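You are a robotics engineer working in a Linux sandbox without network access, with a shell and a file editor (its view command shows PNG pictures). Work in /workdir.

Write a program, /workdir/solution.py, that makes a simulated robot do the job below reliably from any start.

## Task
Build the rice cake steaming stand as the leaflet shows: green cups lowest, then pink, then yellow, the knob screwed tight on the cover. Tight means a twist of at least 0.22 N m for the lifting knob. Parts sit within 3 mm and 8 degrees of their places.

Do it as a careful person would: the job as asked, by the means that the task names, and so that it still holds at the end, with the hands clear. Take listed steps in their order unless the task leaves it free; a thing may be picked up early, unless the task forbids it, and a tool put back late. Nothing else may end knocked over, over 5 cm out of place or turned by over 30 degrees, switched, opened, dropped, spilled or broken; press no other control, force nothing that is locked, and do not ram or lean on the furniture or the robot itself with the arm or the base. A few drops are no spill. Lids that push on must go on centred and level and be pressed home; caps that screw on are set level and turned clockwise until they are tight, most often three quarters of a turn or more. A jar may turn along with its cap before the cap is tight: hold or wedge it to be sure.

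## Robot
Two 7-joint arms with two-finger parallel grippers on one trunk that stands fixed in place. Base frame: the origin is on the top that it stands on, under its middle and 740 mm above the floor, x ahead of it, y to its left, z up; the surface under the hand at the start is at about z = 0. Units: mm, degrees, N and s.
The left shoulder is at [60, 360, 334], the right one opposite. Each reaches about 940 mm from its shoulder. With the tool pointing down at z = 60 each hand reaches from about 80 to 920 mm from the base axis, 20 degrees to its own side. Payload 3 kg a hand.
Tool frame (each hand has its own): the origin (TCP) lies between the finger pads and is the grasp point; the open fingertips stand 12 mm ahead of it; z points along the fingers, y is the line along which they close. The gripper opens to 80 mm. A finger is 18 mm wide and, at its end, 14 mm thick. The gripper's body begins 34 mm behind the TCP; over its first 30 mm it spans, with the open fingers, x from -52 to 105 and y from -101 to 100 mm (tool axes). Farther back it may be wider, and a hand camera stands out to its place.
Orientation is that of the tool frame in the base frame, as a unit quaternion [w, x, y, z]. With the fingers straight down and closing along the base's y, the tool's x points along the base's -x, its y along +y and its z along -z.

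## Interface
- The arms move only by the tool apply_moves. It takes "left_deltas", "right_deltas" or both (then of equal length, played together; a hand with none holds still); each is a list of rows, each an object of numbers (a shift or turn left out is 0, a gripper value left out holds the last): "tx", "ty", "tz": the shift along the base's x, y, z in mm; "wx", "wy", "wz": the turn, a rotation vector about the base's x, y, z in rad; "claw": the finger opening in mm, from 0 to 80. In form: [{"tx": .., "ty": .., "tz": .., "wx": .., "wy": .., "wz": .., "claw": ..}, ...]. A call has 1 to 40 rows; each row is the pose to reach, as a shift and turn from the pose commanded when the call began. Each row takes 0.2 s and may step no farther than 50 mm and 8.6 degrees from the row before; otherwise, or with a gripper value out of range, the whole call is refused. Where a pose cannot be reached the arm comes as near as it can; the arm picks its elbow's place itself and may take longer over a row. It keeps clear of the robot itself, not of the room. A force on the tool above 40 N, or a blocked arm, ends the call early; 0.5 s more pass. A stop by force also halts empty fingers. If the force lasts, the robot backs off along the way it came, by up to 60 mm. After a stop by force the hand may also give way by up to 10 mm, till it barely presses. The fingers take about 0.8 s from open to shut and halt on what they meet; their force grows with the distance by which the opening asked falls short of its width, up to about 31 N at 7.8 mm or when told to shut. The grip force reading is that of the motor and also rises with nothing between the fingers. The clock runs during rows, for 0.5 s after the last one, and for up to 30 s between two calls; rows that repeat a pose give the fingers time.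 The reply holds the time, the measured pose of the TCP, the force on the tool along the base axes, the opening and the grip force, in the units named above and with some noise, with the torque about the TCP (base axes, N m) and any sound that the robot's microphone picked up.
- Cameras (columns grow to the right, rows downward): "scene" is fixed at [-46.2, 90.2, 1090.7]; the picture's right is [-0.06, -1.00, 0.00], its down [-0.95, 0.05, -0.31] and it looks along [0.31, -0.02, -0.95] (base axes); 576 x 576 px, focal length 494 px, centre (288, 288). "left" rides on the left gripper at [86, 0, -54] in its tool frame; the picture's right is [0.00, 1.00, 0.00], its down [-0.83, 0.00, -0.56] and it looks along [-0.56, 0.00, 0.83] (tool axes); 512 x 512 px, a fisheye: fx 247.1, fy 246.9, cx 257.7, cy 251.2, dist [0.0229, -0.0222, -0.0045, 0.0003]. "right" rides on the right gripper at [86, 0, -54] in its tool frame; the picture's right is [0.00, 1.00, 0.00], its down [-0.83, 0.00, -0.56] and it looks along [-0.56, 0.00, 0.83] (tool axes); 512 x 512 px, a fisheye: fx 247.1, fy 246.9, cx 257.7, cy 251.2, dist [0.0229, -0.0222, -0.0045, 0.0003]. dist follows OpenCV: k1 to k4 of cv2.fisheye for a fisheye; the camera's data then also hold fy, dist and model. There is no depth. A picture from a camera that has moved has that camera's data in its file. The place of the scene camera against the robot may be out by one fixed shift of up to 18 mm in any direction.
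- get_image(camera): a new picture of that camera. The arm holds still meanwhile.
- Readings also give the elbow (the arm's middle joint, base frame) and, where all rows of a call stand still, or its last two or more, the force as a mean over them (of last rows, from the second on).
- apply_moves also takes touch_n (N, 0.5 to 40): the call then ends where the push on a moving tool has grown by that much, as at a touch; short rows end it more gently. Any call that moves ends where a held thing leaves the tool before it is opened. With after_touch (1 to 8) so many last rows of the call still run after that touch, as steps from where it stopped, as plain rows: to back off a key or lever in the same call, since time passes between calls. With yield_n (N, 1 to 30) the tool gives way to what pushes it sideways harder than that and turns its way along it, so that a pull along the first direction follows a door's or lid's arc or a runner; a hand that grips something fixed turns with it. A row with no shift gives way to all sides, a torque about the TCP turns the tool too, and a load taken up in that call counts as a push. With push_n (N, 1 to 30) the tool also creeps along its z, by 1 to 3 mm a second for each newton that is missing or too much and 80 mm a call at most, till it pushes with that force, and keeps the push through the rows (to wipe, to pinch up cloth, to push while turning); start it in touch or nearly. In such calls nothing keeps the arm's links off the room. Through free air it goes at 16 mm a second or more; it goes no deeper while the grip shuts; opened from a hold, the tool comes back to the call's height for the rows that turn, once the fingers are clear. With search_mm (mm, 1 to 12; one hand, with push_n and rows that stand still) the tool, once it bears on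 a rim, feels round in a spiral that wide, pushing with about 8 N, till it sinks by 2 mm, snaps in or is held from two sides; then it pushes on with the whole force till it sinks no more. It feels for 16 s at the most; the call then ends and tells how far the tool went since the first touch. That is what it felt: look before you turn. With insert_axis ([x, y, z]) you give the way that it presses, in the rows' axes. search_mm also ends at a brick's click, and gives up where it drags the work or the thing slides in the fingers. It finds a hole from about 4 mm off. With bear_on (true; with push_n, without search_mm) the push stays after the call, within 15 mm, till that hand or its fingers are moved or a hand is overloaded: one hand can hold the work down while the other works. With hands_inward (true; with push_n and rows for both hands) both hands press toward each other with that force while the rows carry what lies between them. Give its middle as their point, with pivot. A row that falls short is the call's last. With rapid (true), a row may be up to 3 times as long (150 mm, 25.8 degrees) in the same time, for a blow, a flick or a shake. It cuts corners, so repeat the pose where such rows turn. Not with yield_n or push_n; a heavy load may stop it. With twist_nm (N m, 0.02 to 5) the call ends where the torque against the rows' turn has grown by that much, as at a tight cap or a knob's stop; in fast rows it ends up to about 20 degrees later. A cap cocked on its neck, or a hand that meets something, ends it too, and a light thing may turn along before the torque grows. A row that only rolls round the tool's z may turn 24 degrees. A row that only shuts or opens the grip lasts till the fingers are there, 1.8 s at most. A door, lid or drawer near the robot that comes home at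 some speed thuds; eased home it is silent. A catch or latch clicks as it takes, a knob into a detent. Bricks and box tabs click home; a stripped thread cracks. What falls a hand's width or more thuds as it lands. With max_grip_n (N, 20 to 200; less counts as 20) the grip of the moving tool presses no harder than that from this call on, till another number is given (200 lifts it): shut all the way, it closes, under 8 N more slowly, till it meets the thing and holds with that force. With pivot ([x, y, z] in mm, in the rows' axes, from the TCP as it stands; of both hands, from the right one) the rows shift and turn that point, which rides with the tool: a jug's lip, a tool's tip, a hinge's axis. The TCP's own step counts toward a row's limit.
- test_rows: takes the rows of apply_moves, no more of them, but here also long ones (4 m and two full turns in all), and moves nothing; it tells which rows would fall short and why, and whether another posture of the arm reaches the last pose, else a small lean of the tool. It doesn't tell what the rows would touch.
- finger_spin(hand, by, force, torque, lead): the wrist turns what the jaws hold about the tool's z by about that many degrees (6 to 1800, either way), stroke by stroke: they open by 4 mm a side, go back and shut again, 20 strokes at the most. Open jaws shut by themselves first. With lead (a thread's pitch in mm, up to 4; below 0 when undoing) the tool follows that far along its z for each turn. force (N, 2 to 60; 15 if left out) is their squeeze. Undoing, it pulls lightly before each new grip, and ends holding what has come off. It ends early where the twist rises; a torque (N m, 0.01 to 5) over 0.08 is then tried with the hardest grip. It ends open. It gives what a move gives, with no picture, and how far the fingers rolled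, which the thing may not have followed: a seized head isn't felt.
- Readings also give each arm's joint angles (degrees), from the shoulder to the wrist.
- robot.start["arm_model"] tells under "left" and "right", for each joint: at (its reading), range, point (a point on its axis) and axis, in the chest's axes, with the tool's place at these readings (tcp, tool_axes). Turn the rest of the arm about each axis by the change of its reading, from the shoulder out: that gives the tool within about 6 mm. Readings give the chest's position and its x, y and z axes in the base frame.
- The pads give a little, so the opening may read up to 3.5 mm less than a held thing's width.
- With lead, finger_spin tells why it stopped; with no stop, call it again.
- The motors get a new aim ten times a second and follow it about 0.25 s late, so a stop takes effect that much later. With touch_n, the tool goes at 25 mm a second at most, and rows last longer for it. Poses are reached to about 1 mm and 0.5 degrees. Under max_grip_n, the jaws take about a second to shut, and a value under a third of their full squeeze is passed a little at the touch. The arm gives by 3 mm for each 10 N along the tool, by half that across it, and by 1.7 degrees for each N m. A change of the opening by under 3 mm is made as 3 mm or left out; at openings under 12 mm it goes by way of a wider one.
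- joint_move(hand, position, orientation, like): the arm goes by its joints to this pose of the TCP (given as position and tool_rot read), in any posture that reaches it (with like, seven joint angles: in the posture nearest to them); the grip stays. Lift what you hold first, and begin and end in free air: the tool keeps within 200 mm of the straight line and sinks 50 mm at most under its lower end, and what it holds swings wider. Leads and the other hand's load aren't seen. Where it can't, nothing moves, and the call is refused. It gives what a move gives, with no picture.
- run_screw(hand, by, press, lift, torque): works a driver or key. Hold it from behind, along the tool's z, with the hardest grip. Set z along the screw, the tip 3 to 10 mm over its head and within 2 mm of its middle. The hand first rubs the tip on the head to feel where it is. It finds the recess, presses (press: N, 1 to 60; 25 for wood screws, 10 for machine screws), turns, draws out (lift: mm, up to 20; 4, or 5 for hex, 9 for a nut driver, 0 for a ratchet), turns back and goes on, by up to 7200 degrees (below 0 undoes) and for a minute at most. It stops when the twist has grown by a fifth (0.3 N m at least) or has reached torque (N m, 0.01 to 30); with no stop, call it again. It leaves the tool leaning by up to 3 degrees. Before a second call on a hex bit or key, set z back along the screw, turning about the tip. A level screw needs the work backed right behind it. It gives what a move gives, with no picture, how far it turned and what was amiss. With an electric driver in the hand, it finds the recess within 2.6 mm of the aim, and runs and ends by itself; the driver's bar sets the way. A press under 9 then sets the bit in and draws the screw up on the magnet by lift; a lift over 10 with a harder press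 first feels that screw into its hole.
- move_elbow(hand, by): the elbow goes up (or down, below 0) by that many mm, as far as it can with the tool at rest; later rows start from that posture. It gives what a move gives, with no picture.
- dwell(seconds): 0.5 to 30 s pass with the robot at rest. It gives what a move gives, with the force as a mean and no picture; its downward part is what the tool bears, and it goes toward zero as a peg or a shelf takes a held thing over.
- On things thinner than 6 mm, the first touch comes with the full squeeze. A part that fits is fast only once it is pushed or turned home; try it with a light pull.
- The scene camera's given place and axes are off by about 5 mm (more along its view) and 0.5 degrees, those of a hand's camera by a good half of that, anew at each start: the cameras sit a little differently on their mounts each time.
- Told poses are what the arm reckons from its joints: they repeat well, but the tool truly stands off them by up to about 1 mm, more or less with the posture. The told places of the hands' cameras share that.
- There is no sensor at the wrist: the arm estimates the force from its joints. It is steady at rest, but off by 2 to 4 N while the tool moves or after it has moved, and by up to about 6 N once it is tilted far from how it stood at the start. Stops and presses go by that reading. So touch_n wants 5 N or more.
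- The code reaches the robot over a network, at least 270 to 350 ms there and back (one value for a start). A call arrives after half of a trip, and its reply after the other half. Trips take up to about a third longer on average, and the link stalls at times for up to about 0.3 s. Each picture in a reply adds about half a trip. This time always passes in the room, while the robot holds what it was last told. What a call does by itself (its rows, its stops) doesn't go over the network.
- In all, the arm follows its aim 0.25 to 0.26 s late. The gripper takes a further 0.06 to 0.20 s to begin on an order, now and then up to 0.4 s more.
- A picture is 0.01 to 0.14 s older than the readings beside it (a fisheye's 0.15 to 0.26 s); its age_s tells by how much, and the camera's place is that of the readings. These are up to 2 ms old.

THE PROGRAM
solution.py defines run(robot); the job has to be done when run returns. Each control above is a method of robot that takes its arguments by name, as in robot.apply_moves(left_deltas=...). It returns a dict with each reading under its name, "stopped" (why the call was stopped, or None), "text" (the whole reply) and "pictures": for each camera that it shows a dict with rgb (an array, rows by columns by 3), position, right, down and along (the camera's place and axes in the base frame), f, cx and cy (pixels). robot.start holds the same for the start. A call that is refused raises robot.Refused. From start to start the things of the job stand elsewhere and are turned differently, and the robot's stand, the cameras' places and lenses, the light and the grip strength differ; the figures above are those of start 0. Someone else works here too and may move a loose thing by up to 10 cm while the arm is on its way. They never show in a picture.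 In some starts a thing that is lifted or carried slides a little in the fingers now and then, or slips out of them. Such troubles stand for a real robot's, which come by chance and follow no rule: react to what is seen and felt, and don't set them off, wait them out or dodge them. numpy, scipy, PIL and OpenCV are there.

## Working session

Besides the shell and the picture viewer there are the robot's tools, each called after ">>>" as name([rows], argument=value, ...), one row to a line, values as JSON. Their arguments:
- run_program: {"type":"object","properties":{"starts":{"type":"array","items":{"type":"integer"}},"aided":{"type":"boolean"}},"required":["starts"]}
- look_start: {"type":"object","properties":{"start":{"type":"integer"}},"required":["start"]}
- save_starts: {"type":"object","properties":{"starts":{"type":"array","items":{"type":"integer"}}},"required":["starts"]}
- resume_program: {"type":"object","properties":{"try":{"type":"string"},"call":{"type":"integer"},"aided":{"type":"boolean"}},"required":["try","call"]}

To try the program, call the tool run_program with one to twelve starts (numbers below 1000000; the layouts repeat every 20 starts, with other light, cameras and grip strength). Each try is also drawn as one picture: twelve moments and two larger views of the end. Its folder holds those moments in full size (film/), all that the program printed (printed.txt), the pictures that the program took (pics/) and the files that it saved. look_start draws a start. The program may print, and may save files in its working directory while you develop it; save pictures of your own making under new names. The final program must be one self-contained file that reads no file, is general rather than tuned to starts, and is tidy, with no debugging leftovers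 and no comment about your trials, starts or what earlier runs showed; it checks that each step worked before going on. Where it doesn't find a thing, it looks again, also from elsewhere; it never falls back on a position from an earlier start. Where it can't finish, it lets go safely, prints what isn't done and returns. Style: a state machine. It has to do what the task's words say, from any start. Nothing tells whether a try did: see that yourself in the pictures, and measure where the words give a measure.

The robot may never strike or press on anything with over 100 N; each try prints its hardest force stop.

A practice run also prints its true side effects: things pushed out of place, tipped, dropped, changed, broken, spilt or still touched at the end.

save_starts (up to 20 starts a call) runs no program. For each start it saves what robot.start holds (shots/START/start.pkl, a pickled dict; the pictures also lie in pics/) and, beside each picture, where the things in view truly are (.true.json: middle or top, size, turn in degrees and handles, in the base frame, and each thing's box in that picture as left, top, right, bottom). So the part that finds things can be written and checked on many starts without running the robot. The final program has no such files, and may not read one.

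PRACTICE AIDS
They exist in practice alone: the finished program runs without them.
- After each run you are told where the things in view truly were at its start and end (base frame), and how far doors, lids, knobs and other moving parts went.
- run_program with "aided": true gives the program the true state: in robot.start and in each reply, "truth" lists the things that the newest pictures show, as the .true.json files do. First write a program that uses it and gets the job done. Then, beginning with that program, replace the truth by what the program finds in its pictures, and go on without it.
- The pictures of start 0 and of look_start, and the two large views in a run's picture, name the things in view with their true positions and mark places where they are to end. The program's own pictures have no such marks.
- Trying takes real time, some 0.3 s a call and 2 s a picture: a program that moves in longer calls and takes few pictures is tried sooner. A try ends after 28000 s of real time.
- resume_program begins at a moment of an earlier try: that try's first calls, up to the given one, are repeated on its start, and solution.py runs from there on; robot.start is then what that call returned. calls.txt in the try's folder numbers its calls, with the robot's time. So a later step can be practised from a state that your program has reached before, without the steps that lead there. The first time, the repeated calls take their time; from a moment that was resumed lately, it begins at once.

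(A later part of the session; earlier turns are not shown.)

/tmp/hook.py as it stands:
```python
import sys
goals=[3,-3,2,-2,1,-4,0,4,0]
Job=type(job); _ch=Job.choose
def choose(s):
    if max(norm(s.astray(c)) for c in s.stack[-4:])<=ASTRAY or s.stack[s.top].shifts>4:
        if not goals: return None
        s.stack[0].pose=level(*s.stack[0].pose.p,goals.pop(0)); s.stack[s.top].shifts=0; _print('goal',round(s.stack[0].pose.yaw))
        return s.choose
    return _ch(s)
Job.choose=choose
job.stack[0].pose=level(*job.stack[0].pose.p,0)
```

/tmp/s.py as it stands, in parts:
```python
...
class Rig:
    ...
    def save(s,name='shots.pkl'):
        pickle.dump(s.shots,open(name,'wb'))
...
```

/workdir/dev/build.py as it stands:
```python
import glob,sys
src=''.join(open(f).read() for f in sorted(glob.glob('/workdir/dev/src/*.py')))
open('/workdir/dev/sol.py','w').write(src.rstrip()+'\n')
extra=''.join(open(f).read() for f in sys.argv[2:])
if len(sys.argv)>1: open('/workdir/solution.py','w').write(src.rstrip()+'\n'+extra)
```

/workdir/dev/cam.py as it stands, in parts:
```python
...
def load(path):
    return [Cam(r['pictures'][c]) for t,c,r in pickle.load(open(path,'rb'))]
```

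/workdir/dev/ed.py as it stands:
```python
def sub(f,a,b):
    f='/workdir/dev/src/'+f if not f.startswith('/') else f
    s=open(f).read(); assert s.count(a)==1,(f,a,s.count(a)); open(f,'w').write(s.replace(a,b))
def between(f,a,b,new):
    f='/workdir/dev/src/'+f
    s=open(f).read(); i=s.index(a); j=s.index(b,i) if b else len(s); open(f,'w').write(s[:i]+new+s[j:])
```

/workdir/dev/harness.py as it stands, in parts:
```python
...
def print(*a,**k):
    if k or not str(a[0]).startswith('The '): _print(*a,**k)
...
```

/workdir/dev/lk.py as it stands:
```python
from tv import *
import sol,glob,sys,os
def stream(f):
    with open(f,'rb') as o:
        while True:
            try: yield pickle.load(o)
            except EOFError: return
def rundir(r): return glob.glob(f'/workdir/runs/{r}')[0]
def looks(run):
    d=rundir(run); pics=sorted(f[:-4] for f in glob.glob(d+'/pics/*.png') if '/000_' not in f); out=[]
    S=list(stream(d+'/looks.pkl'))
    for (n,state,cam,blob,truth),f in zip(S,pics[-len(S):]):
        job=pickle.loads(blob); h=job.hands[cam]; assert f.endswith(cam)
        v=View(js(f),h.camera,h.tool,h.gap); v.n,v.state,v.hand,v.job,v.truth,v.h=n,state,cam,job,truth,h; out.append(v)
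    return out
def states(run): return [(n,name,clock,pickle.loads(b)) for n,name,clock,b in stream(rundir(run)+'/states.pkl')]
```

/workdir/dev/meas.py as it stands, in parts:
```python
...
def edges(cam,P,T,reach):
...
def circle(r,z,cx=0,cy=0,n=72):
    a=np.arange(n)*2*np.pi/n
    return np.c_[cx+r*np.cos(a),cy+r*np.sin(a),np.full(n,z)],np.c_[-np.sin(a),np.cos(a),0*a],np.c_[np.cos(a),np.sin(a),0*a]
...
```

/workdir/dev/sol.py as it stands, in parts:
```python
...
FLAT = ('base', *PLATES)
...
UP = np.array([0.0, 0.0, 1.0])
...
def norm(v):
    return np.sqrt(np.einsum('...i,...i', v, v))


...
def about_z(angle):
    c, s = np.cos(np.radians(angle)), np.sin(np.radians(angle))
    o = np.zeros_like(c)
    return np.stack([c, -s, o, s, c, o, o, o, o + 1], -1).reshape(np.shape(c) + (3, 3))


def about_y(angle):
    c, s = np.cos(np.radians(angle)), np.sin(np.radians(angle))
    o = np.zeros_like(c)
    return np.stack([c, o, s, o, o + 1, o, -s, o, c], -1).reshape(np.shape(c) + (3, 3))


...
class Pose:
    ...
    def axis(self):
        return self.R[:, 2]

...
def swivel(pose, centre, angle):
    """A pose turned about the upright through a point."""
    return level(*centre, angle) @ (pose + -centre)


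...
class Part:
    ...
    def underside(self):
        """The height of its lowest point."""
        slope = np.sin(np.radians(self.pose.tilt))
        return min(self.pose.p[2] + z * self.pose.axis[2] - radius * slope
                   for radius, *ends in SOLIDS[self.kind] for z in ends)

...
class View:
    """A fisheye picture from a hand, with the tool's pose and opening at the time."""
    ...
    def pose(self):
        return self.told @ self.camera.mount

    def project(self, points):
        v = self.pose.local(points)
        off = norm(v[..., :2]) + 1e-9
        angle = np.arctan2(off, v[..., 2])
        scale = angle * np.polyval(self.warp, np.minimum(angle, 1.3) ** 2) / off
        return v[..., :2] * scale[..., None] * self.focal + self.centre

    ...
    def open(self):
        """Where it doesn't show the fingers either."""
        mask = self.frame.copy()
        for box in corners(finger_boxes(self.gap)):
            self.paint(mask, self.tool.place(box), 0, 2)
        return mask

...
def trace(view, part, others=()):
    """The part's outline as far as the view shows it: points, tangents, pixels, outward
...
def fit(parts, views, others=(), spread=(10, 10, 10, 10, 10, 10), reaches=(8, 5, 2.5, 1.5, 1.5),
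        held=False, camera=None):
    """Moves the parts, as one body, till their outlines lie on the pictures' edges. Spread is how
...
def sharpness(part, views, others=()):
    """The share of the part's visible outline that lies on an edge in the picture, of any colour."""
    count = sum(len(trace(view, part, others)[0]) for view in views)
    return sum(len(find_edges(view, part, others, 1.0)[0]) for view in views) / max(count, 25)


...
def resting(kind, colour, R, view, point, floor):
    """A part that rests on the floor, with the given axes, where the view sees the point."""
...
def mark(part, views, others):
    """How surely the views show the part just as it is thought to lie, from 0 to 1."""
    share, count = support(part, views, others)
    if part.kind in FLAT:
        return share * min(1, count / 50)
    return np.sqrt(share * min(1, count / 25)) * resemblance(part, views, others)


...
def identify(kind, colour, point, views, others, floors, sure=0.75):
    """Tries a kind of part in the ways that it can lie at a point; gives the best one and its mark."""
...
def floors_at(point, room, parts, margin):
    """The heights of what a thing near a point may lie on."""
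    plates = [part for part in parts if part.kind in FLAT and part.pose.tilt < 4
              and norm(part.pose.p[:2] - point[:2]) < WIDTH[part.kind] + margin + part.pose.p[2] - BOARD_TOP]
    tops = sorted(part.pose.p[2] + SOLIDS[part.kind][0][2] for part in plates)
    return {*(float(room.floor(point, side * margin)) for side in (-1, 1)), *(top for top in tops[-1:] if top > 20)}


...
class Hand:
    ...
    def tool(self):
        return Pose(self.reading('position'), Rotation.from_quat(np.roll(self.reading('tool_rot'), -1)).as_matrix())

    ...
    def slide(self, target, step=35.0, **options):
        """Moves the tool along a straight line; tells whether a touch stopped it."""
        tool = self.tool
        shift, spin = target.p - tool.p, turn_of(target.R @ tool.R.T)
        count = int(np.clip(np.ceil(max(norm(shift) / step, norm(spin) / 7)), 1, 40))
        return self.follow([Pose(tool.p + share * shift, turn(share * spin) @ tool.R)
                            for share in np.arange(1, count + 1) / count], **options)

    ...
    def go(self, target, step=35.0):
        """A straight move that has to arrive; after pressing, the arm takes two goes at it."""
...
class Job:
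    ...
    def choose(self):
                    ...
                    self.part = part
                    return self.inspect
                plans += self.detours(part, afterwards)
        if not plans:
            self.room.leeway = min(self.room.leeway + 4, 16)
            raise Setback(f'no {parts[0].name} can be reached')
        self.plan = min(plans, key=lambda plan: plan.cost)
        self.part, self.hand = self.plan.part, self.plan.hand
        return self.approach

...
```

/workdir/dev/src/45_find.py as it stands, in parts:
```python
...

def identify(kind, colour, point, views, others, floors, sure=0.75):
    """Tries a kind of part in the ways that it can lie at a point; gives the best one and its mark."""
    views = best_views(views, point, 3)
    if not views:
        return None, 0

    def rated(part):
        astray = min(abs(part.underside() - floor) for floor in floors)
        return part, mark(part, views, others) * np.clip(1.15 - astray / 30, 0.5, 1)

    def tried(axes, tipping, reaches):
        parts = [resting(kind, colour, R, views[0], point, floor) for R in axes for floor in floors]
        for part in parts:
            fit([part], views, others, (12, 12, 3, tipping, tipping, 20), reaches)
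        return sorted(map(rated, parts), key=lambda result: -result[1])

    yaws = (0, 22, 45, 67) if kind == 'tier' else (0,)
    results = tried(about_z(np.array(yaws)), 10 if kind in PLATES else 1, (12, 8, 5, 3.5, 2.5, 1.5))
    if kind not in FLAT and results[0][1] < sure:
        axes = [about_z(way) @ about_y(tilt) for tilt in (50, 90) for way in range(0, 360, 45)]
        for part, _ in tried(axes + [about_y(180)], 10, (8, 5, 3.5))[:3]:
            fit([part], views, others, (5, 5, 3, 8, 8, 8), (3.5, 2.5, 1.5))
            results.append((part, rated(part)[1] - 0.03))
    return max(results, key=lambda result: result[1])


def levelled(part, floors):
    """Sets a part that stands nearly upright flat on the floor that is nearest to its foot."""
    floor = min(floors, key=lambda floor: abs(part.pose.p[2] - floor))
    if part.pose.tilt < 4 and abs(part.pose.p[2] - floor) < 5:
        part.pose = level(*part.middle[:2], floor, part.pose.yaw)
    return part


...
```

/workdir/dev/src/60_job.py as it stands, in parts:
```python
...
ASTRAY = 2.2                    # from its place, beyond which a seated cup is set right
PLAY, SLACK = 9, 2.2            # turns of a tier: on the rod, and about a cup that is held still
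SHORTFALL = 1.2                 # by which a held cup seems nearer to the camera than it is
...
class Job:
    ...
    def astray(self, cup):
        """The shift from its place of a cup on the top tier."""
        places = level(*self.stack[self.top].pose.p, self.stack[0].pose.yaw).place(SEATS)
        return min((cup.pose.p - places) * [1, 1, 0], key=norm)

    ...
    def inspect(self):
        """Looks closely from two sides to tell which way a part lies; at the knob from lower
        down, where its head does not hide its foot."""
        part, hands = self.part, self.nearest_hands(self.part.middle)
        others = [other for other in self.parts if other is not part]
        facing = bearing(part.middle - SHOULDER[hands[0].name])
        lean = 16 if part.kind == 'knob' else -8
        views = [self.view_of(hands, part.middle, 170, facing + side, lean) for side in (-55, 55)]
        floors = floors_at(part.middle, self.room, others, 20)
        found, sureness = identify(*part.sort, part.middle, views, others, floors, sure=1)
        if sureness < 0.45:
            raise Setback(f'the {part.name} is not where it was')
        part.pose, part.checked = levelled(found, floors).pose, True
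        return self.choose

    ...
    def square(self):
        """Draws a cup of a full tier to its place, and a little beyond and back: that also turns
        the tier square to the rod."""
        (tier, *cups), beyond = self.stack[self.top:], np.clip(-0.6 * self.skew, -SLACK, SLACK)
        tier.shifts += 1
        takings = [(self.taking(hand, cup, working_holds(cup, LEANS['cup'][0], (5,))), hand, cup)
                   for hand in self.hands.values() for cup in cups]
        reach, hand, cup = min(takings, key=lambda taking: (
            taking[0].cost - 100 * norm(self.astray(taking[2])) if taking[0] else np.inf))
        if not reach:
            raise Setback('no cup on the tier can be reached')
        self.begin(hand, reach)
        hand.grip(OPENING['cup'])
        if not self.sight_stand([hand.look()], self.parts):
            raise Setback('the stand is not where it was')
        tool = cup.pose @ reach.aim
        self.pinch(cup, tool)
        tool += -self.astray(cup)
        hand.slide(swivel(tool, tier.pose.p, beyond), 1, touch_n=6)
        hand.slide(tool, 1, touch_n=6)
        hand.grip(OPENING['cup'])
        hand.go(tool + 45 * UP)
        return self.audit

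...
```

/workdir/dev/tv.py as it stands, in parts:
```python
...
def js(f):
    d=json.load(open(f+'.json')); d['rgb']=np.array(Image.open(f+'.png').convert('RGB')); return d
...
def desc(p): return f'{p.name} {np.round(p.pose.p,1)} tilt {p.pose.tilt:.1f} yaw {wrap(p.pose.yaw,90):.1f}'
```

```bash
cd /workdir/dev; W=330 ./lg 040_start28 | grep -i -B5 -A3 "force\|stopped" | sed -E "s/head pan.*\]//; s/'//g" | head -40; W=150 ./lg 040_start28 | grep -A8 "claw': 0.0" | grep apply | grep -v "tz': 4" | sed -E "s/head pan.*//; s/'//g; s/ \[[-0-9,]+\] g/ g/" | head -24
```

```text
151 282s apply l {claw: 56.0} -> [334.2,-12.5,106.4] [4,16,45,146,28,23,-108] g 55.7 F [-2.2,1.4,0.4] T 0.14 
152 look left
153 285s apply l {tx: 0.22,ty: 0.8,tz: -47.35,wx: -0.01,wy: 0.01} -> [333.6,-12.1,59.2] [8,25,40,144,24,15,-108] g 55.7 F [-2.9,1.8,1.4] T 0.23 
154 287s apply l {claw: 0.0} -> [334.1,-12.1,59.6] [8,25,40,144,24,16,-108] g 42.4 F [-3.6,1.9,-0.3] T 0.23 
155 289s apply l {tx: 5.4,ty: -4.18,tz: -0.55,wz: -0.04} -> [339.7,-15.6,59.3] [8,26,40,143,22,17,-109] g 42.3 F [-3.8,2.8,0.2] T 0.26 
156 290s apply l {tx: -1.48,ty: 0.65,tz: -0.25,wx: 0.01,wz: 0.04} -> [339.8,-15.9,59.0] [8,26,40,143,22,17,-108] g 41.6 F [-1.8,1.6,0.2] T 0.12  stops so far: 1,the hardest at 40 N stopped in row 2 (left hand): the force on the tool passed its limit at 40 N (the readings are from after the sto
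157 291s apply l {claw: 56.0} -> [339.7,-15.9,58.9] [8,26,40,143,22,17,-108] g 55.6 F [-1.7,1.6,-1.1] T 0.12  stops so far: 1,the hardest at 40 N
158 293s apply l {tx: -1.48,ty: 0.95,tz: 45.15,wy: -0.01,wz: 0.03} -> [337.3,-14.5,104.3] [3,17,46,145,27,22,-108] g 55.6 F [-1.5,1.9,-2.4] T 0.11  stops so far: 1,the hardest at 40 N
    cpu 2.3
154 287s apply l {claw: 0.0} -> [334.1,-12.1,59.6] g 42.4 F [-3.6,1.9,-0.3] T 0.23 
155 289s apply l {tx: 5.4,ty: -4.18,tz: -0.55,wz: -0.04} -> [339.7,-15.6,59.3] g 42.3 F [-3.8,2.8,0.2] T 0.26 head pa
156 290s apply l {tx: -1.48,ty: 0.65,tz: -0.25,wx: 0.01,wz: 0.04} -> [339.8,-15.9,59.0] g 41.6 F [-1.8,1.6,0.2] T 0
157 291s apply l {claw: 56.0} -> [339.7,-15.9,58.9] g 55.6 F [-1.7,1.6,-1.1] T 0.12 
172 319s apply l {claw: 0.0} -> [270.5,-14.1,58.7] g 42.1 F [-1.9,0.9,1.2] T 0.06 
173 321s apply l {tx: -3.92,ty: -4.89,tz: 0.15,wz: 0.03} -> [266.3,-19.2,59.0] g 42.1 F [-0.8,2.5,0.8] T -0.03 head
174 323s apply l {tx: 1.49,ty: 1.6,tz: -0.15,wy: 0.01,wz: -0.04} -> [268.2,-17.2,59.0] g 42.1 F [-2.5,2.1,-0.2] T
175 324s apply l {claw: 56.0} -> [268.3,-17.2,58.9] g 56.1 F [-2.4,2.2,-0.2] T 0.0 
192 359s apply r {claw: 0.0} -> [340.9,-81.0,59.3] g 43.1 F [0.5,-0.4,-0.7] T 0.2 
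193 361s apply r {tx: -6.27,ty: -5.91,tz: -0.25,wz: -0.04} -> [334.9,-86.7,59.5] g 43.1 F [-0.6,0.0,0.7] T 0.16 head
194 363s apply r {tx: 1.12,ty: 1.0,tz: -0.45,wx: -0.01,wz: 0.04} -> [335.2,-86.2,59.2] g 43.1 F [-1.6,-0.5,0.1] T 
195 364s apply r {claw: 56.0} -> [335.2,-86.2,59.2] g 56.1 F [-1.7,-0.2,-0.4] T 0.12 
211 396s apply l {claw: 0.0} -> [271.9,-14.7,58.3] g 43.1 F [-2.3,1.5,2.3] T 0.16 
212 399s apply l {tx: -4.9,ty: -4.3,tz: 0.27,wz: 0.04} -> [267.6,-19.8,58.6] g 43.1 F [-0.6,2.7,0.6] T 0.01 head pa
213 400s apply l {tx: 0.64,ty: 2.17,tz: -0.03,wx: 0.01,wz: -0.04} -> [267.7,-17.6,58.6] g 43.1 F [-2.2,1.4,0.6] T
214 402s apply l {claw: 56.0} -> [267.8,-17.6,58.6] g 56.1 F [-2.1,1.5,0.6] T 0.1 
231 436s apply r {claw: 0.0} -> [339.6,-81.4,58.0] g 43.5 F [-0.2,0.7,0.4] T 0.06 
232 438s apply r {tx: -5.18,ty: -4.67,tz: 0.69,wz: -0.04} -> [334.6,-85.8,59.4] g 43.5 F [0.7,1.0,-0.9] T 0.12 head 
233 440s apply r {tx: 1.19,ty: 0.97,tz: -0.71,wx: -0.01,wz: 0.04} -> [335.7,-85.1,58.2] g 43.5 F [-0.3,0.4,-1.1] T
234 441s apply r {claw: 56.0} -> [335.8,-85.2,58.2] g 56.6 F [-0.4,0.4,-1.1] T 0.08 
247 467s apply r {claw: 0.0} -> [339.2,-18.4,58.5] g 42.6 F [0.6,-1.8,-0.3] T 0.04 
248 469s apply r {tx: -3.76,ty: 3.46,tz: 0.25,wz: 0.03} -> [335.9,-15.9,58.6] g 42.6 F [0.5,-1.3,-1.7] T 0.05 head 
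249 470s apply r {tx: 0.9,ty: -0.29,tz: 0.15,wz: -0.03} -> [336.0,-16.0,58.6] g 42.6 F [1.1,-1.0,-1.8] T 0.05 head 
250 471s apply r {claw: 56.0} -> [336.0,-16.3,58.7] g 55.6 F [-0.6,-0.2,-0.5] T 0.05 
```

```bash
cd /workdir/dev; cat > /tmp/e.py <<'E'
from ed import *
J='60_job.py'
sub(J,"np.clip(-0.6 * self.skew, -SLACK, SLACK)","np.clip(-self.skew, -SLACK, SLACK)")
sub(J,'''        tool += -self.astray(cup)
        hand.slide(swivel(tool, tier.pose.p, beyond), 1, touch_n=6)
        hand.slide(tool, 1, touch_n=6)
''','''        hand.go(hand.tool + 3 * UP, 1)
        tool += 3 * UP - self.astray(cup)
        hand.slide(swivel(tool, tier.pose.p, beyond), 1, touch_n=6)
        hand.slide(tool, 1, touch_n=6)
''')
sub(J,'''Draws a cup of a full tier to its place, and a little beyond and back: that also turns
        the tier square to the rod."""''','''Lifts a cup of a full tier a little and takes it to its place, by way of a spot just
        beyond: its foot draws the tier along till that is square to the rod."""''')
E
PYTHONPATH=. python3 /tmp/e.py; python3 build.py x harness.py; sed -i 's/^goals=.*/goals=[4,-3,2,-2,2,-4,0,4,0,-3,1,-4,0]/' /tmp/hook.py
```

```text
(no output)
```

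>>> resume_program(try="031_start28", call=142)

```text
start 28: the program ran to its end; ended at 798 s after 290 calls; force stops 0; side effects: none; picture: runs/041_start28/film.png
truly, at the start (base frame, mm): steaming tier middle [295.0, 287.0, 36.0], turned -90.0 degrees; green cake cup middle [467.0, -507.0, 15.0], turned -29.0 degrees; green cake cup middle [228.0, -176.0, 29.0], turned 12.0 degrees; green cake cup middle [455.0, -341.0, 29.0], turned -90.0 degrees; green cake cup middle [308.0, -400.0, 29.0], turned -123.0 degrees; steaming tier middle [546.0, 272.0, 34.0], turned 171.0 degrees; pink cake cup middle [464.0, -163.0, 29.0], turned -45.0 degrees; pink cake cup middle [192.0, -400.0, 15.0], turned -17.0 degrees; pink cake cup middle [380.0, -458.0, 29.0], turned 38.0 degrees; pink cake cup middle [488.0, -255.0, 29.0], turned -122.0 degrees; steaming tier middle [295.0, 118.0, 36.0], turned -90.0 degrees; yellow cake cup middle [250.0, -330.0, 29.0], turned 108.0 degrees; yellow cake cup middle [389.0, -378.0, 29.0], turned 36.0 degrees; yellow cake cup middle [348.0, -208.0, 29.0], turned -179.0 degrees; yellow cake cup middle [386.0, -289.0, 29.0], turned 96.0 degrees; drip cover middle [517.0, 90.0, 25.0], turned -86.0 degrees
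truly, at the end (base frame, mm): steaming tier middle [295.0, 287.0, 36.0], turned -90.0 degrees; green cake cup middle [272.0, -17.0, 42.0], turned -175.0 degrees; green cake cup middle [272.0, -83.0, 42.0], turned -116.0 degrees; green cake cup middle [340.0, -84.0, 42.0], turned -134.0 degrees; green cake cup middle [339.0, -14.0, 42.0], turned -159.0 degrees; steaming tier middle [546.0, 272.0, 34.0], turned 171.0 degrees; pink cake cup middle [464.0, -163.0, 29.0], turned -45.0 degrees; pink cake cup middle [192.0, -400.0, 15.0], turned -17.0 degrees; pink cake cup middle [380.0, -458.0, 29.0], turned 38.0 degrees; pink cake cup middle [488.0, -255.0, 29.0], turned -122.0 degrees; steaming tier middle [305.0, -49.0, 58.0], turned -89.0 degrees; yellow cake cup middle [250.0, -330.0, 29.0], turned 108.0 degrees; yellow cake cup middle [389.0, -378.0, 29.0], turned 36.0 degrees; yellow cake cup middle [348.0, -208.0, 29.0], turned -179.0 degrees; yellow cake cup middle [386.0, -289.0, 29.0], turned 96.0 degrees; drip cover middle [517.0, 90.0, 25.0], turned -86.0 degrees
audit 6 skew 5.1 4.2 4.5 4.2 4.7
audit 6 skew 2.4 2.1 1.8 1.8 2.4
audit 6 skew 1.8 1.6 1.2 1.3 2.2
goal 4
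audit 6 skew 0.7 0.9 0.3 0.9 1.0
goal -3
audit 6 skew -0.5 0.8 1.2 1.0 0.5
goal 2
audit 6 skew -0.1 0.5 1.2 0.9 0.5
goal -2
audit 6 skew -0.3 0.5 0.9 0.8 0.6
goal 2
audit 6 skew 0.2 0.5 0.6 0.8 0.2
goal -4
audit 6 skew 0.6 1.1 0.6 0.8 0.8
goal 0
audit 6 skew 0.1 0.9 0.4 0.8 0.3
goal 4
audit 6 skew 2.8 2.7 2.6 1.6 2.9
audit 6 skew 1.3 1.6 0.5 1.3 1.6
goal 0
audit 6 skew 1.0 1.1 0.4 1.3 1.0
goal -3
audit 6 skew -0.7 0.6 1.3 0.2 0.4
goal 1
audit 6 skew 0.8 0.1 0.2 1.3 0.1
goal -4
audit 6 skew 0.0 0.3 0.8 0.6 0.7
goal 0
audit 6 skew 1.2 1.1 1.0 1.4 0.7
calls 432 clock 797.8 real 684 cpu 47 step 6
```

```bash
cd /workdir/dev; sed -i 's/^PLAY, SLACK = 9, 2.2 /PLAY, SLACK = 9, 2.4 /' src/60_job.py; cat > /tmp/y.py <<'E'
from lk import *
run=sys.argv[1]
for n,name,clock,j in states(run):
    if len(j.stack)>=17 and name in('inspect','grasp','put_aside','screw','recover','release'):
        k=[p for p in j.loose if p.kind=='knob']; h=j.hand
        print(n,name,f'sb {j.setbacks}',desc(k[0]) if k else '',('held '+desc(h.load)+f' gap {h.gap}') if h.load else '', f'lean {180-j.plan.reach.path[-1].tilt:.0f} direct {j.plan.direct}' if name=='grasp' else '')
E
PYTHONPATH=.:$PYTHONPATH python3 /tmp/y.py 033_start34 | sed -E 's/ +/ /g; s/yaw [-0-9.]+//' | cut -c1-150
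```

```text
443 inspect sb 0 knob [614.8 11.6 24.9] tilt 178.8  
454 grasp sb 0 knob [614.9 10.9 26.3] tilt 179.3  lean 30 direct False
457 put_aside sb 0 held knob [ -4.9 -0. -10. ] tilt 29.1  gap 31.9 
464 inspect sb 0.5 knob [458. 201.7 35.8] tilt 102.3  
478 grasp sb 0.5 knob [452.7 194.8 14. ] tilt 0.0  lean 0 direct True
483 screw sb 0.5 held knob [-1.6 -0.3 19.4] tilt 178.7  gap 34.1 
490 recover sb 1.5 held knob [-1.6 -0. 19.4] tilt 178.7  gap 33.9 
493 screw sb 1.5 held knob [-3.1 0.1 18.6] tilt 176.9  gap 33.9 
500 recover sb 2.5 held knob [-3.1 0. 18.6] tilt 176.9  gap 34.1 
501 put_aside sb 2.5 held knob [-3.1 0. 18.6] tilt 176.9  gap 34.1 
521 inspect sb 3.0 knob [ 416.7 -146.5 43.3] tilt 177.4  
534 grasp sb 3.0 knob [ 421.1 -148.3 41.9] tilt 169.6  lean 14 direct False
537 put_aside sb 3.0 held knob [-5.3 -0. -9.4] tilt 24.0  gap 33.5 
557 inspect sb 3.5 knob [ 396.7 -146.1 26.1] tilt 76.7  
566 grasp sb 3.5 knob [ 407.7 -142.3 43.1] tilt 167.7  lean 30 direct False
569 put_aside sb 3.5 held knob [-8.7 0. -6.9] tilt 42.2  gap 33.4 
593 inspect sb 4.0 knob [ 391.1 -143.2 27.4] tilt 86.7  
603 grasp sb 4.0 knob [ 401.1 -168.6 30.9] tilt 86.7  lean 2 direct False
606 put_aside sb 4.0 held knob [19.5 0. 4.8] tilt 95.2  gap 32.2 
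627 inspect sb 4.5 knob [ 410.3 -126.9 29.8] tilt 94.7  
636 grasp sb 4.5 knob [ 408.8 -126.8 32.6] tilt 97.2  lean 2 direct False
639 put_aside sb 4.5 held knob [-20. 0. -0.5] tilt 80.7  gap 32.2 
657 inspect sb 5.0 knob [ 419.3 -142. 27.9] tilt 87.8  
667 grasp sb 5.0 knob [ 418.8 -144.4 19.9] tilt 54.9  lean 6 direct False
670 put_aside sb 5.0 held knob [-14.7 0. 16.2] tilt 131.5  gap 32.2 
690 inspect sb 5.5 knob [ 410.6 -150.2 14. ] tilt 0.0  
700 grasp sb 5.5 knob [ 409.6 -150.8 14. ] tilt 0.0  lean 0 direct True
707 screw sb 5.5 held knob [-0.8 -0.2 20.6] tilt 178.9  gap 31.7 
714 release sb 5.5 held knob [-0.8 -0. 20.6] tilt 178.9  gap 31.7 
```

```bash
cd /workdir/dev; cat > /tmp/v.py <<'E'
from lk import *
from PIL import ImageDraw
run=sys.argv[1]; S=states(run)
L=[v for v in looks(run) if len(v.job.stack)==17 and v.state in('inspect','approach','put_aside','carry')][:24]
W=Image.new('RGB',(1440,960))
for i,v in enumerate(L):
    J=[x[3] for x in S if x[0]>=v.n][0]
    if v.h.load: p=replace(v.h.load,pose=v.tool@(J.hand.load or v.h.load).pose)
    else: p=[p for p in J.loose if p.kind=='knob'][0]
    c=v.project(p.middle); r=1.25*247*21/norm(p.middle-v.pose.p); sc=120/r
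    im=cv2.warpAffine((255*(v.rgb/255)**.7).astype(np.uint8),np.array([[sc,0,120-c[0]*sc],[0,sc,120-c[1]*sc]]),(240,240),flags=cv2.INTER_CUBIC)
    for a in trace(v,p)[2]: cv2.circle(im,tuple(np.round((a-c)*sc+120).astype(int)),1,(0,255,0),-1)
    im=Image.fromarray(im); ImageDraw.Draw(im).text((3,3),f'{v.n} {v.state} t{p.pose.tilt:.0f} m{mark(p,[v],()):.2f}',fill=(255,255,0))
    W.paste(im,(240*(i%6),240*(i//6)))
W.save('/tmp/c.png')
E
PYTHONPATH=.:$PYTHONPATH python3 /tmp/v.py 033_start34
```

```text
(no output)
```

View /tmp/c.png

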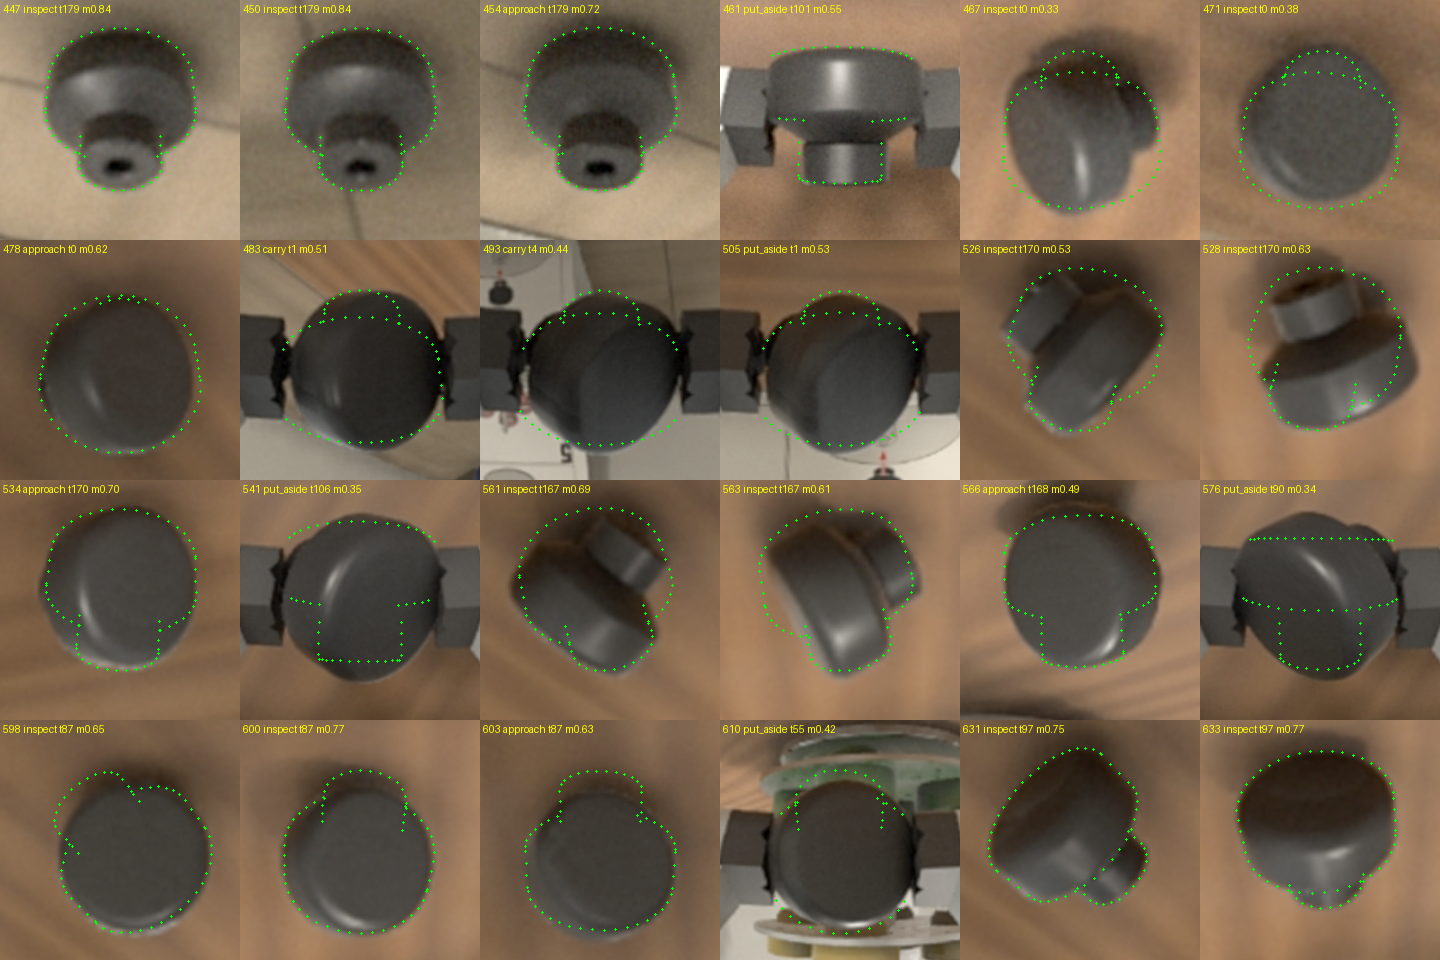

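```bash
cd /workdir/dev; python3 build.py; cat > /tmp/kset.py <<'E'
from lk import *
out=[]
for r in sorted(glob.glob('/workdir/runs/0*/looks.pkl')):
    n=r.split('/')[3]
    if int(n[:3])<24: continue
    d=rundir(n); pics=sorted(f[:-4] for f in glob.glob(d+'/pics/*.png') if '/000_' not in f); S=list(stream(r)); pair=[]
    for (k,state,cam,blob,truth),f in zip(S,pics[-len(S):]):
        if state!='inspect': pair=[]; continue
        j=pickle.loads(blob); h=j.hands[cam]
        if j.part.kind not in('knob','cup'): continue
        pair.append((js(f),h.camera,h.tool,h.gap))
        if len(pair)==2:
            out.append((n,k,j.part,[p for p in j.parts if p is not j.part],floors_at(j.part.middle,j.room,[p for p in j.parts if p is not j.part],20),pair,truth)); pair=[]
pickle.dump(out,open('/tmp/kset.pkl','wb'))
print(len(out),sum(x[2].kind=='knob' for x in out))
print([(x[0][:3]+x[0][9:],x[1]) for x in out if x[2].kind=='knob'])
E
PYTHONPATH=.:$PYTHONPATH python3 /tmp/kset.py | tr -d "' "
```

```text
18476
[(0240,430),(0242,372),(0243,420),(0243,444),(0243,472),(0243,501),(0243,529),(0243,557),(0243,584),(0243,611),(0243,640),(0243,667),(0245,560),(0246,390),(0246,413),(02710,498),(02711,437),(02712,369),(02713,409),(02714,473),(02714,492),(02714,509),(02714,543),(02715,590),(02716,460),(02718,470),(02718,487),(02718,511),(02718,554),(02718,596),(02718,627),(02719,383),(03018,559),(03018,593),(03120,389),(03121,546),(03122,401),(03123,413),(03123,436),(03123,454),(03125,510),(03126,387),(03126,408),(03126,428),(03126,469),(03126,503),(03127,418),(03127,435),(03127,453),(03127,473),(03127,515),(03127,544),(03128,387),(03129,472),(03224,462),(03330,385),(03330,410),(03330,437),(03332,460),(03332,487),(03332,509),(03332,553),(03333,494),(03333,516),(03334,450),(03334,471),(03334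,528),(03334,563),(03334,600),(03334,633),(03334,663),(03334,697),(03335,467),(03336,475),(03337,456),(03338,468)]
```

```bash
cd /workdir/dev; cat > /tmp/kor.py <<'E'
from lk import *
from multiprocessing import Pool
import time
D=[x for x in pickle.load(open('/tmp/kset.pkl','rb')) if x[2].kind=='knob']
def one(i):
    n,k,part,others,floors,pair,_=D[i]; views=[View(*a) for a in pair]; t=time.time()
    old,m=identify('knob','',part.middle,views,others,floors,sure=1); t=time.time()-t
    res=[]
    for point in (old.middle,part.middle):
      for floor in floors:
        for R in [about_y(0),about_y(180)]+[about_z(w)@about_y(a) for a in(54,90) for w in range(0,360,20)]:
            p=resting('knob','',R,views[0],point,floor); t0=p.pose.tilt
            fit([p],views,others,(8,8,1,5,5,10),(12,8,5,3.5,2.5,1.5,1.5))
            res.append((mark(p,views,others),sharpness(p,views,others),p,p.underside()-floor,t0))
    return old,m,sharpness(old,views,others),res,t
if __name__=='__main__':
    with Pool(2) as P: R=P.map(one,range(len(D)))
    pickle.dump(R,open('/tmp/kor.pkl','wb'))
    for i,(old,m,s,res,t) in enumerate(R):
        b=max(res,key=lambda r:r[0]*r[1]); ang=lambda p,q:np.degrees(np.arccos(np.clip(p.pose.axis@q.pose.axis,-1,1)))
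        o=max([r for r in res if ang(r[2],b[2])>25],key=lambda r:r[0]*r[1])
        print(i,f'old t{old.pose.tilt:.0f} m{m:.2f} s{s:.2f} | best t{b[2].pose.tilt:.0f} m{b[0]:.2f} s{b[1]:.2f} dz{b[3]:.0f} d{ang(old,b[2]):.0f} | 2nd t{o[2].pose.tilt:.0f} m{o[0]:.2f} s{o[1]:.2f}')
E
time OMP_NUM_THREADS=1 PYTHONPATH=.:$PYTHONPATH python3 /tmp/kor.py
```

```text
0 old t0 m0.76 s0.97 | best t1 m0.76 s0.97 dz0 d1 | 2nd t49 m0.77 s0.90
1 old t0 m0.78 s0.93 | best t2 m0.79 s0.93 dz0 d2 | 2nd t50 m0.80 s0.83
2 old t98 m0.74 s0.90 | best t97 m0.77 s0.89 dz-1 d1 | 2nd t1 m0.58 s0.64
3 old t98 m0.73 s0.89 | best t97 m0.76 s0.89 dz-1 d2 | 2nd t2 m0.58 s0.61
4 old t98 m0.77 s0.93 | best t97 m0.80 s0.95 dz-1 d1 | 2nd t53 m0.59 s0.58
5 old t99 m0.74 s0.91 | best t97 m0.77 s0.92 dz-1 d2 | 2nd t53 m0.60 s0.68
6 old t99 m0.75 s0.92 | best t97 m0.78 s0.93 dz-1 d1 | 2nd t52 m0.63 s0.61
7 old t98 m0.73 s0.93 | best t97 m0.76 s0.90 dz-1 d1 | 2nd t52 m0.63 s0.54
8 old t97 m0.73 s0.94 | best t96 m0.76 s0.92 dz-1 d1 | 2nd t55 m0.58 s0.65
9 old t98 m0.74 s0.91 | best t96 m0.77 s0.94 dz-1 d2 | 2nd t53 m0.63 s0.55
10 old t97 m0.75 s0.93 | best t96 m0.78 s0.89 dz-1 d1 | 2nd t2 m0.59 s0.62
11 old t98 m0.75 s0.92 | best t96 m0.78 s0.86 dz-1 d2 | 2nd t1 m0.60 s0.61
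12 old t0 m0.80 s0.97 | best t1 m0.80 s0.99 dz-1 d1 | 2nd t51 m0.80 s0.89
13 old t62 m0.56 s0.77 | best t54 m0.57 s0.81 dz1 d8 | 2nd t92 m0.46 s0.49
14 old t0 m0.73 s0.96 | best t1 m0.72 s0.95 dz-0 d1 | 2nd t52 m0.74 s0.81
15 old t0 m0.80 s0.97 | best t1 m0.80 s0.98 dz-1 d1 | 2nd t50 m0.79 s0.87
16 old t0 m0.83 s0.93 | best t1 m0.83 s0.94 dz-1 d1 | 2nd t51 m0.82 s0.83
17 old t0 m0.81 s0.95 | best t0 m0.81 s0.94 dz1 d0 | 2nd t50 m0.81 s0.81
18 old t0 m0.79 s0.85 | best t2 m0.78 s0.84 dz0 d2 | 2nd t51 m0.78 s0.77
19 old t178 m0.80 s0.89 | best t179 m0.83 s0.89 dz1 d0 | 2nd t57 m0.64 s0.63
20 old t89 m0.61 s0.78 | best t95 m0.66 s0.79 dz-1 d7 | 2nd t91 m0.56 s0.62
21 old t58 m0.76 s0.95 | best t58 m0.79 s0.96 dz-0 d1 | 2nd t52 m0.66 s0.59
22 old t0 m0.84 s0.95 | best t1 m0.84 s0.96 dz-0 d1 | 2nd t50 m0.86 s0.75
23 old t0 m0.81 s0.98 | best t2 m0.82 s0.98 dz-1 d2 | 2nd t49 m0.82 s0.89
24 old t0 m0.84 s0.86 | best t3 m0.85 s0.90 dz-0 d3 | 2nd t48 m0.86 s0.79
25 old t49 m0.76 s0.86 | best t1 m0.75 s0.96 dz-0 d48 | 2nd t51 m0.79 s0.83
26 old t58 m0.64 s0.95 | best t58 m0.64 s0.93 dz-0 d1 | 2nd t86 m0.53 s0.69
27 old t48 m0.74 s0.84 | best t1 m0.74 s0.95 dz0 d47 | 2nd t50 m0.78 s0.81
28 old t93 m0.77 s0.77 | best t93 m0.79 s0.76 dz-0 d1 | 2nd t91 m0.66 s0.53
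29 old t59 m0.74 s0.91 | best t58 m0.77 s0.91 dz-0 d1 | 2nd t1 m0.61 s0.58
30 old t0 m0.80 s0.93 | best t1 m0.80 s0.94 dz-1 d1 | 2nd t50 m0.84 s0.82
31 old t0 m0.82 s0.96 | best t1 m0.82 s0.96 dz-0 d1 | 2nd t52 m0.82 s0.88
32 old t65 m0.72 s0.83 | best t59 m0.74 s0.95 dz0 d6 | 2nd t52 m0.55 s0.49
33 old t0 m0.81 s0.93 | best t1 m0.81 s0.93 dz-0 d1 | 2nd t49 m0.83 s0.82
34 old t0 m0.77 s0.92 | best t2 m0.77 s0.94 dz-0 d2 | 2nd t52 m0.79 s0.84
35 old t0 m0.76 s0.96 | best t1 m0.76 s0.98 dz1 d1 | 2nd t48 m0.78 s0.85
36 old t0 m0.78 s0.96 | best t1 m0.79 s0.96 dz0 d1 | 2nd t51 m0.80 s0.84
37 old t98 m0.70 s0.89 | best t97 m0.73 s0.89 dz-2 d2 | 2nd t52 m0.56 s0.62
38 old t58 m0.69 s0.89 | best t58 m0.71 s0.93 dz-1 d1 | 2nd t54 m0.53 s0.54
39 old t0 m0.82 s0.93 | best t2 m0.82 s0.92 dz-0 d1 | 2nd t50 m0.82 s0.80
40 old t0 m0.85 s0.97 | best t1 m0.86 s0.97 dz-0 d1 | 2nd t48 m0.85 s0.88
41 old t75 m0.63 s0.62 | best t55 m0.64 s0.82 dz0 d19 | 2nd t95 m0.47 s0.67
42 old t60 m0.66 s0.85 | best t59 m0.67 s0.88 dz0 d1 | 2nd t55 m0.44 s0.59
43 old t48 m0.78 s0.78 | best t2 m0.78 s0.97 dz-0 d47 | 2nd t50 m0.82 s0.77
44 old t62 m0.65 s0.94 | best t58 m0.68 s0.85 dz0 d5 | 2nd t176 m0.51 s0.60
45 old t0 m0.73 s0.89 | best t0 m0.73 s0.89 dz-0 d0 | 2nd t51 m0.76 s0.77
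46 old t0 m0.74 s0.82 | best t0 m0.74 s0.81 dz-1 d0 | 2nd t52 m0.67 s0.74
47 old t48 m0.74 s0.94 | best t1 m0.73 s1.00 dz-0 d47 | 2nd t49 m0.77 s0.94
48 old t50 m0.03 s0.32 | best t91 m0.41 s0.40 dz-0 d48 | 2nd t54 m0.09 s0.33
49 old t99 m0.70 s0.91 | best t98 m0.72 s0.90 dz-2 d1 | 2nd t53 m0.48 s0.61
50 old t60 m0.60 s0.93 | best t58 m0.62 s0.98 dz-0 d3 | 2nd t53 m0.47 s0.62
51 old t0 m0.67 s0.96 | best t0 m0.67 s0.95 dz-0 d0 | 2nd t49 m0.69 s0.85
52 old t0 m0.85 s0.97 | best t1 m0.85 s0.97 dz-0 d1 | 2nd t52 m0.85 s0.87
53 old t0 m0.74 s0.98 | best t1 m0.74 s0.98 dz-1 d1 | 2nd t51 m0.74 s0.82
54 old t0 m0.86 s0.98 | best t1 m0.86 s0.99 dz-1 d0 | 2nd t51 m0.86 s0.77
55 old t80 m0.63 s0.61 | best t0 m0.62 s0.96 dz-0 d80 | 2nd t87 m0.66 s0.59
56 old t173 m0.50 s0.45 | best t56 m0.69 s0.88 dz-1 d118 | 2nd t87 m0.55 s0.63
57 old t0 m0.79 s0.96 | best t1 m0.79 s0.96 dz-0 d1 | 2nd t89 m0.77 s0.60
58 old t86 m0.69 s0.58 | best t0 m0.68 s0.94 dz-1 d86 | 2nd t90 m0.67 s0.62
59 old t173 m0.48 s0.49 | best t58 m0.59 s0.86 dz-0 d120 | 2nd t179 m0.48 s0.48
60 old t59 m0.56 s0.98 | best t59 m0.58 s0.97 dz0 d1 | 2nd t54 m0.56 s0.56
61 old t0 m0.77 s0.92 | best t1 m0.77 s0.92 dz-0 d1 | 2nd t92 m0.74 s0.64
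62 old t54 m0.63 s0.79 | best t58 m0.63 s0.85 dz0 d7 | 2nd t85 m0.50 s0.70
63 old t0 m0.76 s0.90 | best t1 m0.76 s0.90 dz-0 d1 | 2nd t90 m0.73 s0.63
64 old t179 m0.81 s0.98 | best t179 m0.84 s0.98 dz0 d0 | 2nd t95 m0.45 s0.57
65 old t0 m0.62 s0.50 | best t59 m0.61 s0.95 dz-0 d59 | 2nd t89 m0.61 s0.87
66 old t170 m0.55 s0.44 | best t60 m0.55 s0.88 dz1 d112 | 2nd t57 m0.56 s0.56
67 old t167 m0.62 s0.46 | best t59 m0.54 s0.90 dz0 d110 | 2nd t88 m0.48 s0.49
68 old t87 m0.68 s0.64 | best t56 m0.68 s0.97 dz-1 d134 | 2nd t54 m0.69 s0.84
69 old t97 m0.73 s0.94 | best t97 m0.77 s0.94 dz-0 d1 | 2nd t54 m0.66 s0.56
70 old t55 m0.66 s0.90 | best t58 m0.70 s0.92 dz-0 d5 | 2nd t54 m0.65 s0.88
71 old t0 m0.71 s0.96 | best t0 m0.71 s0.96 dz0 d0 | 2nd t56 m0.71 s0.67
72 old t0 m0.75 s0.97 | best t1 m0.73 s0.94 dz-1 d0 | 2nd t90 m0.72 s0.66
73 old t0 m0.77 s1.00 | best t1 m0.77 s1.00 dz-0 d0 | 2nd t90 m0.75 s0.65
74 old t0 m0.76 s0.97 | best t1 m0.77 s0.98 dz0 d1 | 2nd t91 m0.73 s0.65
75 old t0 m0.68 s0.90 | best t1 m0.68 s0.93 dz-1 d1 | 2nd t93 m0.70 s0.64
real	3m45.373s
user	7m15.994s
sys	0m0.600s
```

```bash
cd /workdir/dev; cat > /tmp/e.py <<'E'
from ed import *
sub('45_find.py','''def levelled(part, floors):''','''def examine(part, views, others, floors):
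    """Tells from close views which way a small part lies. A wrong way may cover the same pixels,
    but its outline does not lie on the edges. Gives the best one and its mark."""
    def rating(trial):
        return mark(trial, views, others) * sharpness(trial, views, others)

    rough, _ = identify(*part.sort, part.middle, views, others, floors)
    if not rough:
        return None, 0
    axes = [about_y(0), about_y(180)] + [about_z(way) @ about_y(tilt) for tilt in (56, 94) for way in range(0, 360, 24)]
    trials = [resting(*part.sort, R, views[0], rough.middle, floor) for R in axes for floor in floors]
    for trial in trials:
        fit([trial], views, others, (8, 8, 1, 5, 5, 10), (12, 8, 5, 3.5, 2.5, 1.5))
    trials = [rough, *sorted(trials, key=rating)[-4:]]
    for trial in trials:
        fit([trial], views, others, (3, 3, 2, 4, 4, 4), (2.5, 1.5, 1.5))
    best = max(trials, key=rating)
    return best, rating(best)


def levelled(part, floors):''')
E
PYTHONPATH=. python3 /tmp/e.py; python3 build.py; cat > /tmp/kex.py <<'E'
from lk import *
from multiprocessing import Pool
import time
A=pickle.load(open('/tmp/kset.pkl','rb')); D=[x for x in A if x[2].kind==sys.argv[1]]
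ang=lambda p,q:np.degrees(np.arccos(np.clip(p.pose.axis@q.pose.axis,-1,1)))
def one(i):
    n,k,part,others,floors,pair,T=D[i]; views=[View(*a) for a in pair]
    old,m=identify(*part.sort,part.middle,views,others,floors,sure=1); t=time.time()
    new,r=examine(part,views,others,floors)
    T=[x for x in T or [] if norm(np.array(x['centre'])-new.middle)<15]
    return old,m,sharpness(old,views,others),new,r,time.time()-t,T[0]['tilt'] if T else None
if __name__=='__main__':
    with Pool(2) as P: R=P.map(one,range(len(D)))
    pickle.dump(R,open(f'/tmp/kex_{sys.argv[1]}.pkl','wb'))
    print('time',np.mean([r[5] for r in R]),'rating',np.percentile([r[4] for r in R],[0,2,5,20,50]).round(2))
    if sys.argv[1]=='knob':
        for i,(r,o) in enumerate(zip(R,pickle.load(open('/tmp/kor.pkl','rb')))):
            b=max(o[3],key=lambda r:r[0]*r[1])
            if ang(r[3],b[2])>6 or r[4]<.48: print(i,f'new t{r[3].pose.tilt:.0f} {r[4]:.2f} | oracle t{b[2].pose.tilt:.0f} {b[0]*b[1]:.2f} d{ang(r[3],b[2]):.0f}')
        print('upright tilts',sorted(round(r[3].pose.tilt,1).item() for r in R if r[3].pose.tilt<20)[-8:])
    else:
        for i,(old,m,s,new,r,t,T) in enumerate(R):
            if ang(old,new)>5 or r<.5 or (T is not None and abs(T-new.pose.tilt)>5): print(i,D[i][0],D[i][1],f'old t{old.pose.tilt:.0f} m{m:.2f} s{s:.2f} | new t{new.pose.tilt:.0f} {r:.2f} d{ang(old,new):.0f} true {T}')
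E
time OMP_NUM_THREADS=1 PYTHONPATH=.:$PYTHONPATH python3 /tmp/kex.py knob;  time OMP_NUM_THREADS=1 PYTHONPATH=.:$PYTHONPATH python3 /tmp/kex.py cup
```

```text
time 2.64168392670782 rating [0.03 0.47 0.5  0.62 0.71]
13 new t55 0.47 | oracle t54 0.46 d1
47 new t48 0.74 | oracle t1 0.73 d47
48 new t57 0.03 | oracle t91 0.16 d39
66 new t61 0.47 | oracle t60 0.48 d1
upright tilts [2.1, 2.1, 2.2, 2.4, 2.5, 2.7, 3.1, 4.3]
time 2.2482649463194386 rating [0.06 0.16 0.6  0.67 0.74]
24 024_start5 503 old t0 m0.06 s0.26 | new t93 0.10 d93 true None
53 027_start17 397 old t0 m0.11 s0.15 | new t95 0.06 d95 true None
73 031_start24 564 old t48 m0.74 s0.53 | new t53 0.60 d6 true None
78 031_start25 377 old t48 m0.76 s0.73 | new t52 0.64 d5 true None
86 031_start29 299 old t0 m0.13 s0.29 | new t91 0.07 d91 true None
real	2m10.571s
user	4m1.181s
sys	0m0.743s

real	2m33.576s
user	4m51.655s
sys	0m0.947s
```

```bash
cd /workdir/dev; cat > /tmp/e.py <<'E'
from ed import *
F='45_find.py'; J='60_job.py'
sub(F,'def identify(kind, colour, point, views, others, floors, sure=0.75):','def identify(kind, colour, point, views, others, floors):')
sub(F,'results[0][1] < sure:','results[0][1] < 0.75:')
sub(F,'    if part.pose.tilt < 4 and abs(part.pose.p[2] - floor) < 5:','    if part.pose.tilt < (4 if part.kind in FLAT else 8) and abs(part.pose.p[2] - floor) < 5:')
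sub(J,'''        found, sureness = identify(*part.sort, part.middle, views, others, floors, sure=1)
        if sureness < 0.45:''','''        found, sureness = examine(part, views, others, floors)
        if sureness < 0.3:''')
E
PYTHONPATH=. python3 /tmp/e.py; grep -n "checked" src/*.py
```

```text
src/10_base.py:142:    checked: bool = False       # whether it is certain which way up it lies
src/45_find.py:199:                        part.checked = tint == 'steel' or (tint != 'black' and sureness > 0.55 and part.pose.tilt < 5)
src/60_job.py:327:        parts.sort(key=lambda part: (not part.checked or part.pose.tilt > 15, norm(part.pose.p - self.stack[0].pose.p)))
src/60_job.py:334:            if not part.checked:
src/60_job.py:345:                if not part.checked:
src/60_job.py:368:        part.pose, part.checked = levelled(found, floors).pose, True
src/60_job.py:524:        self.loose.append(replace(hand.carried, checked=False, shifts=load.shifts + 1))
```

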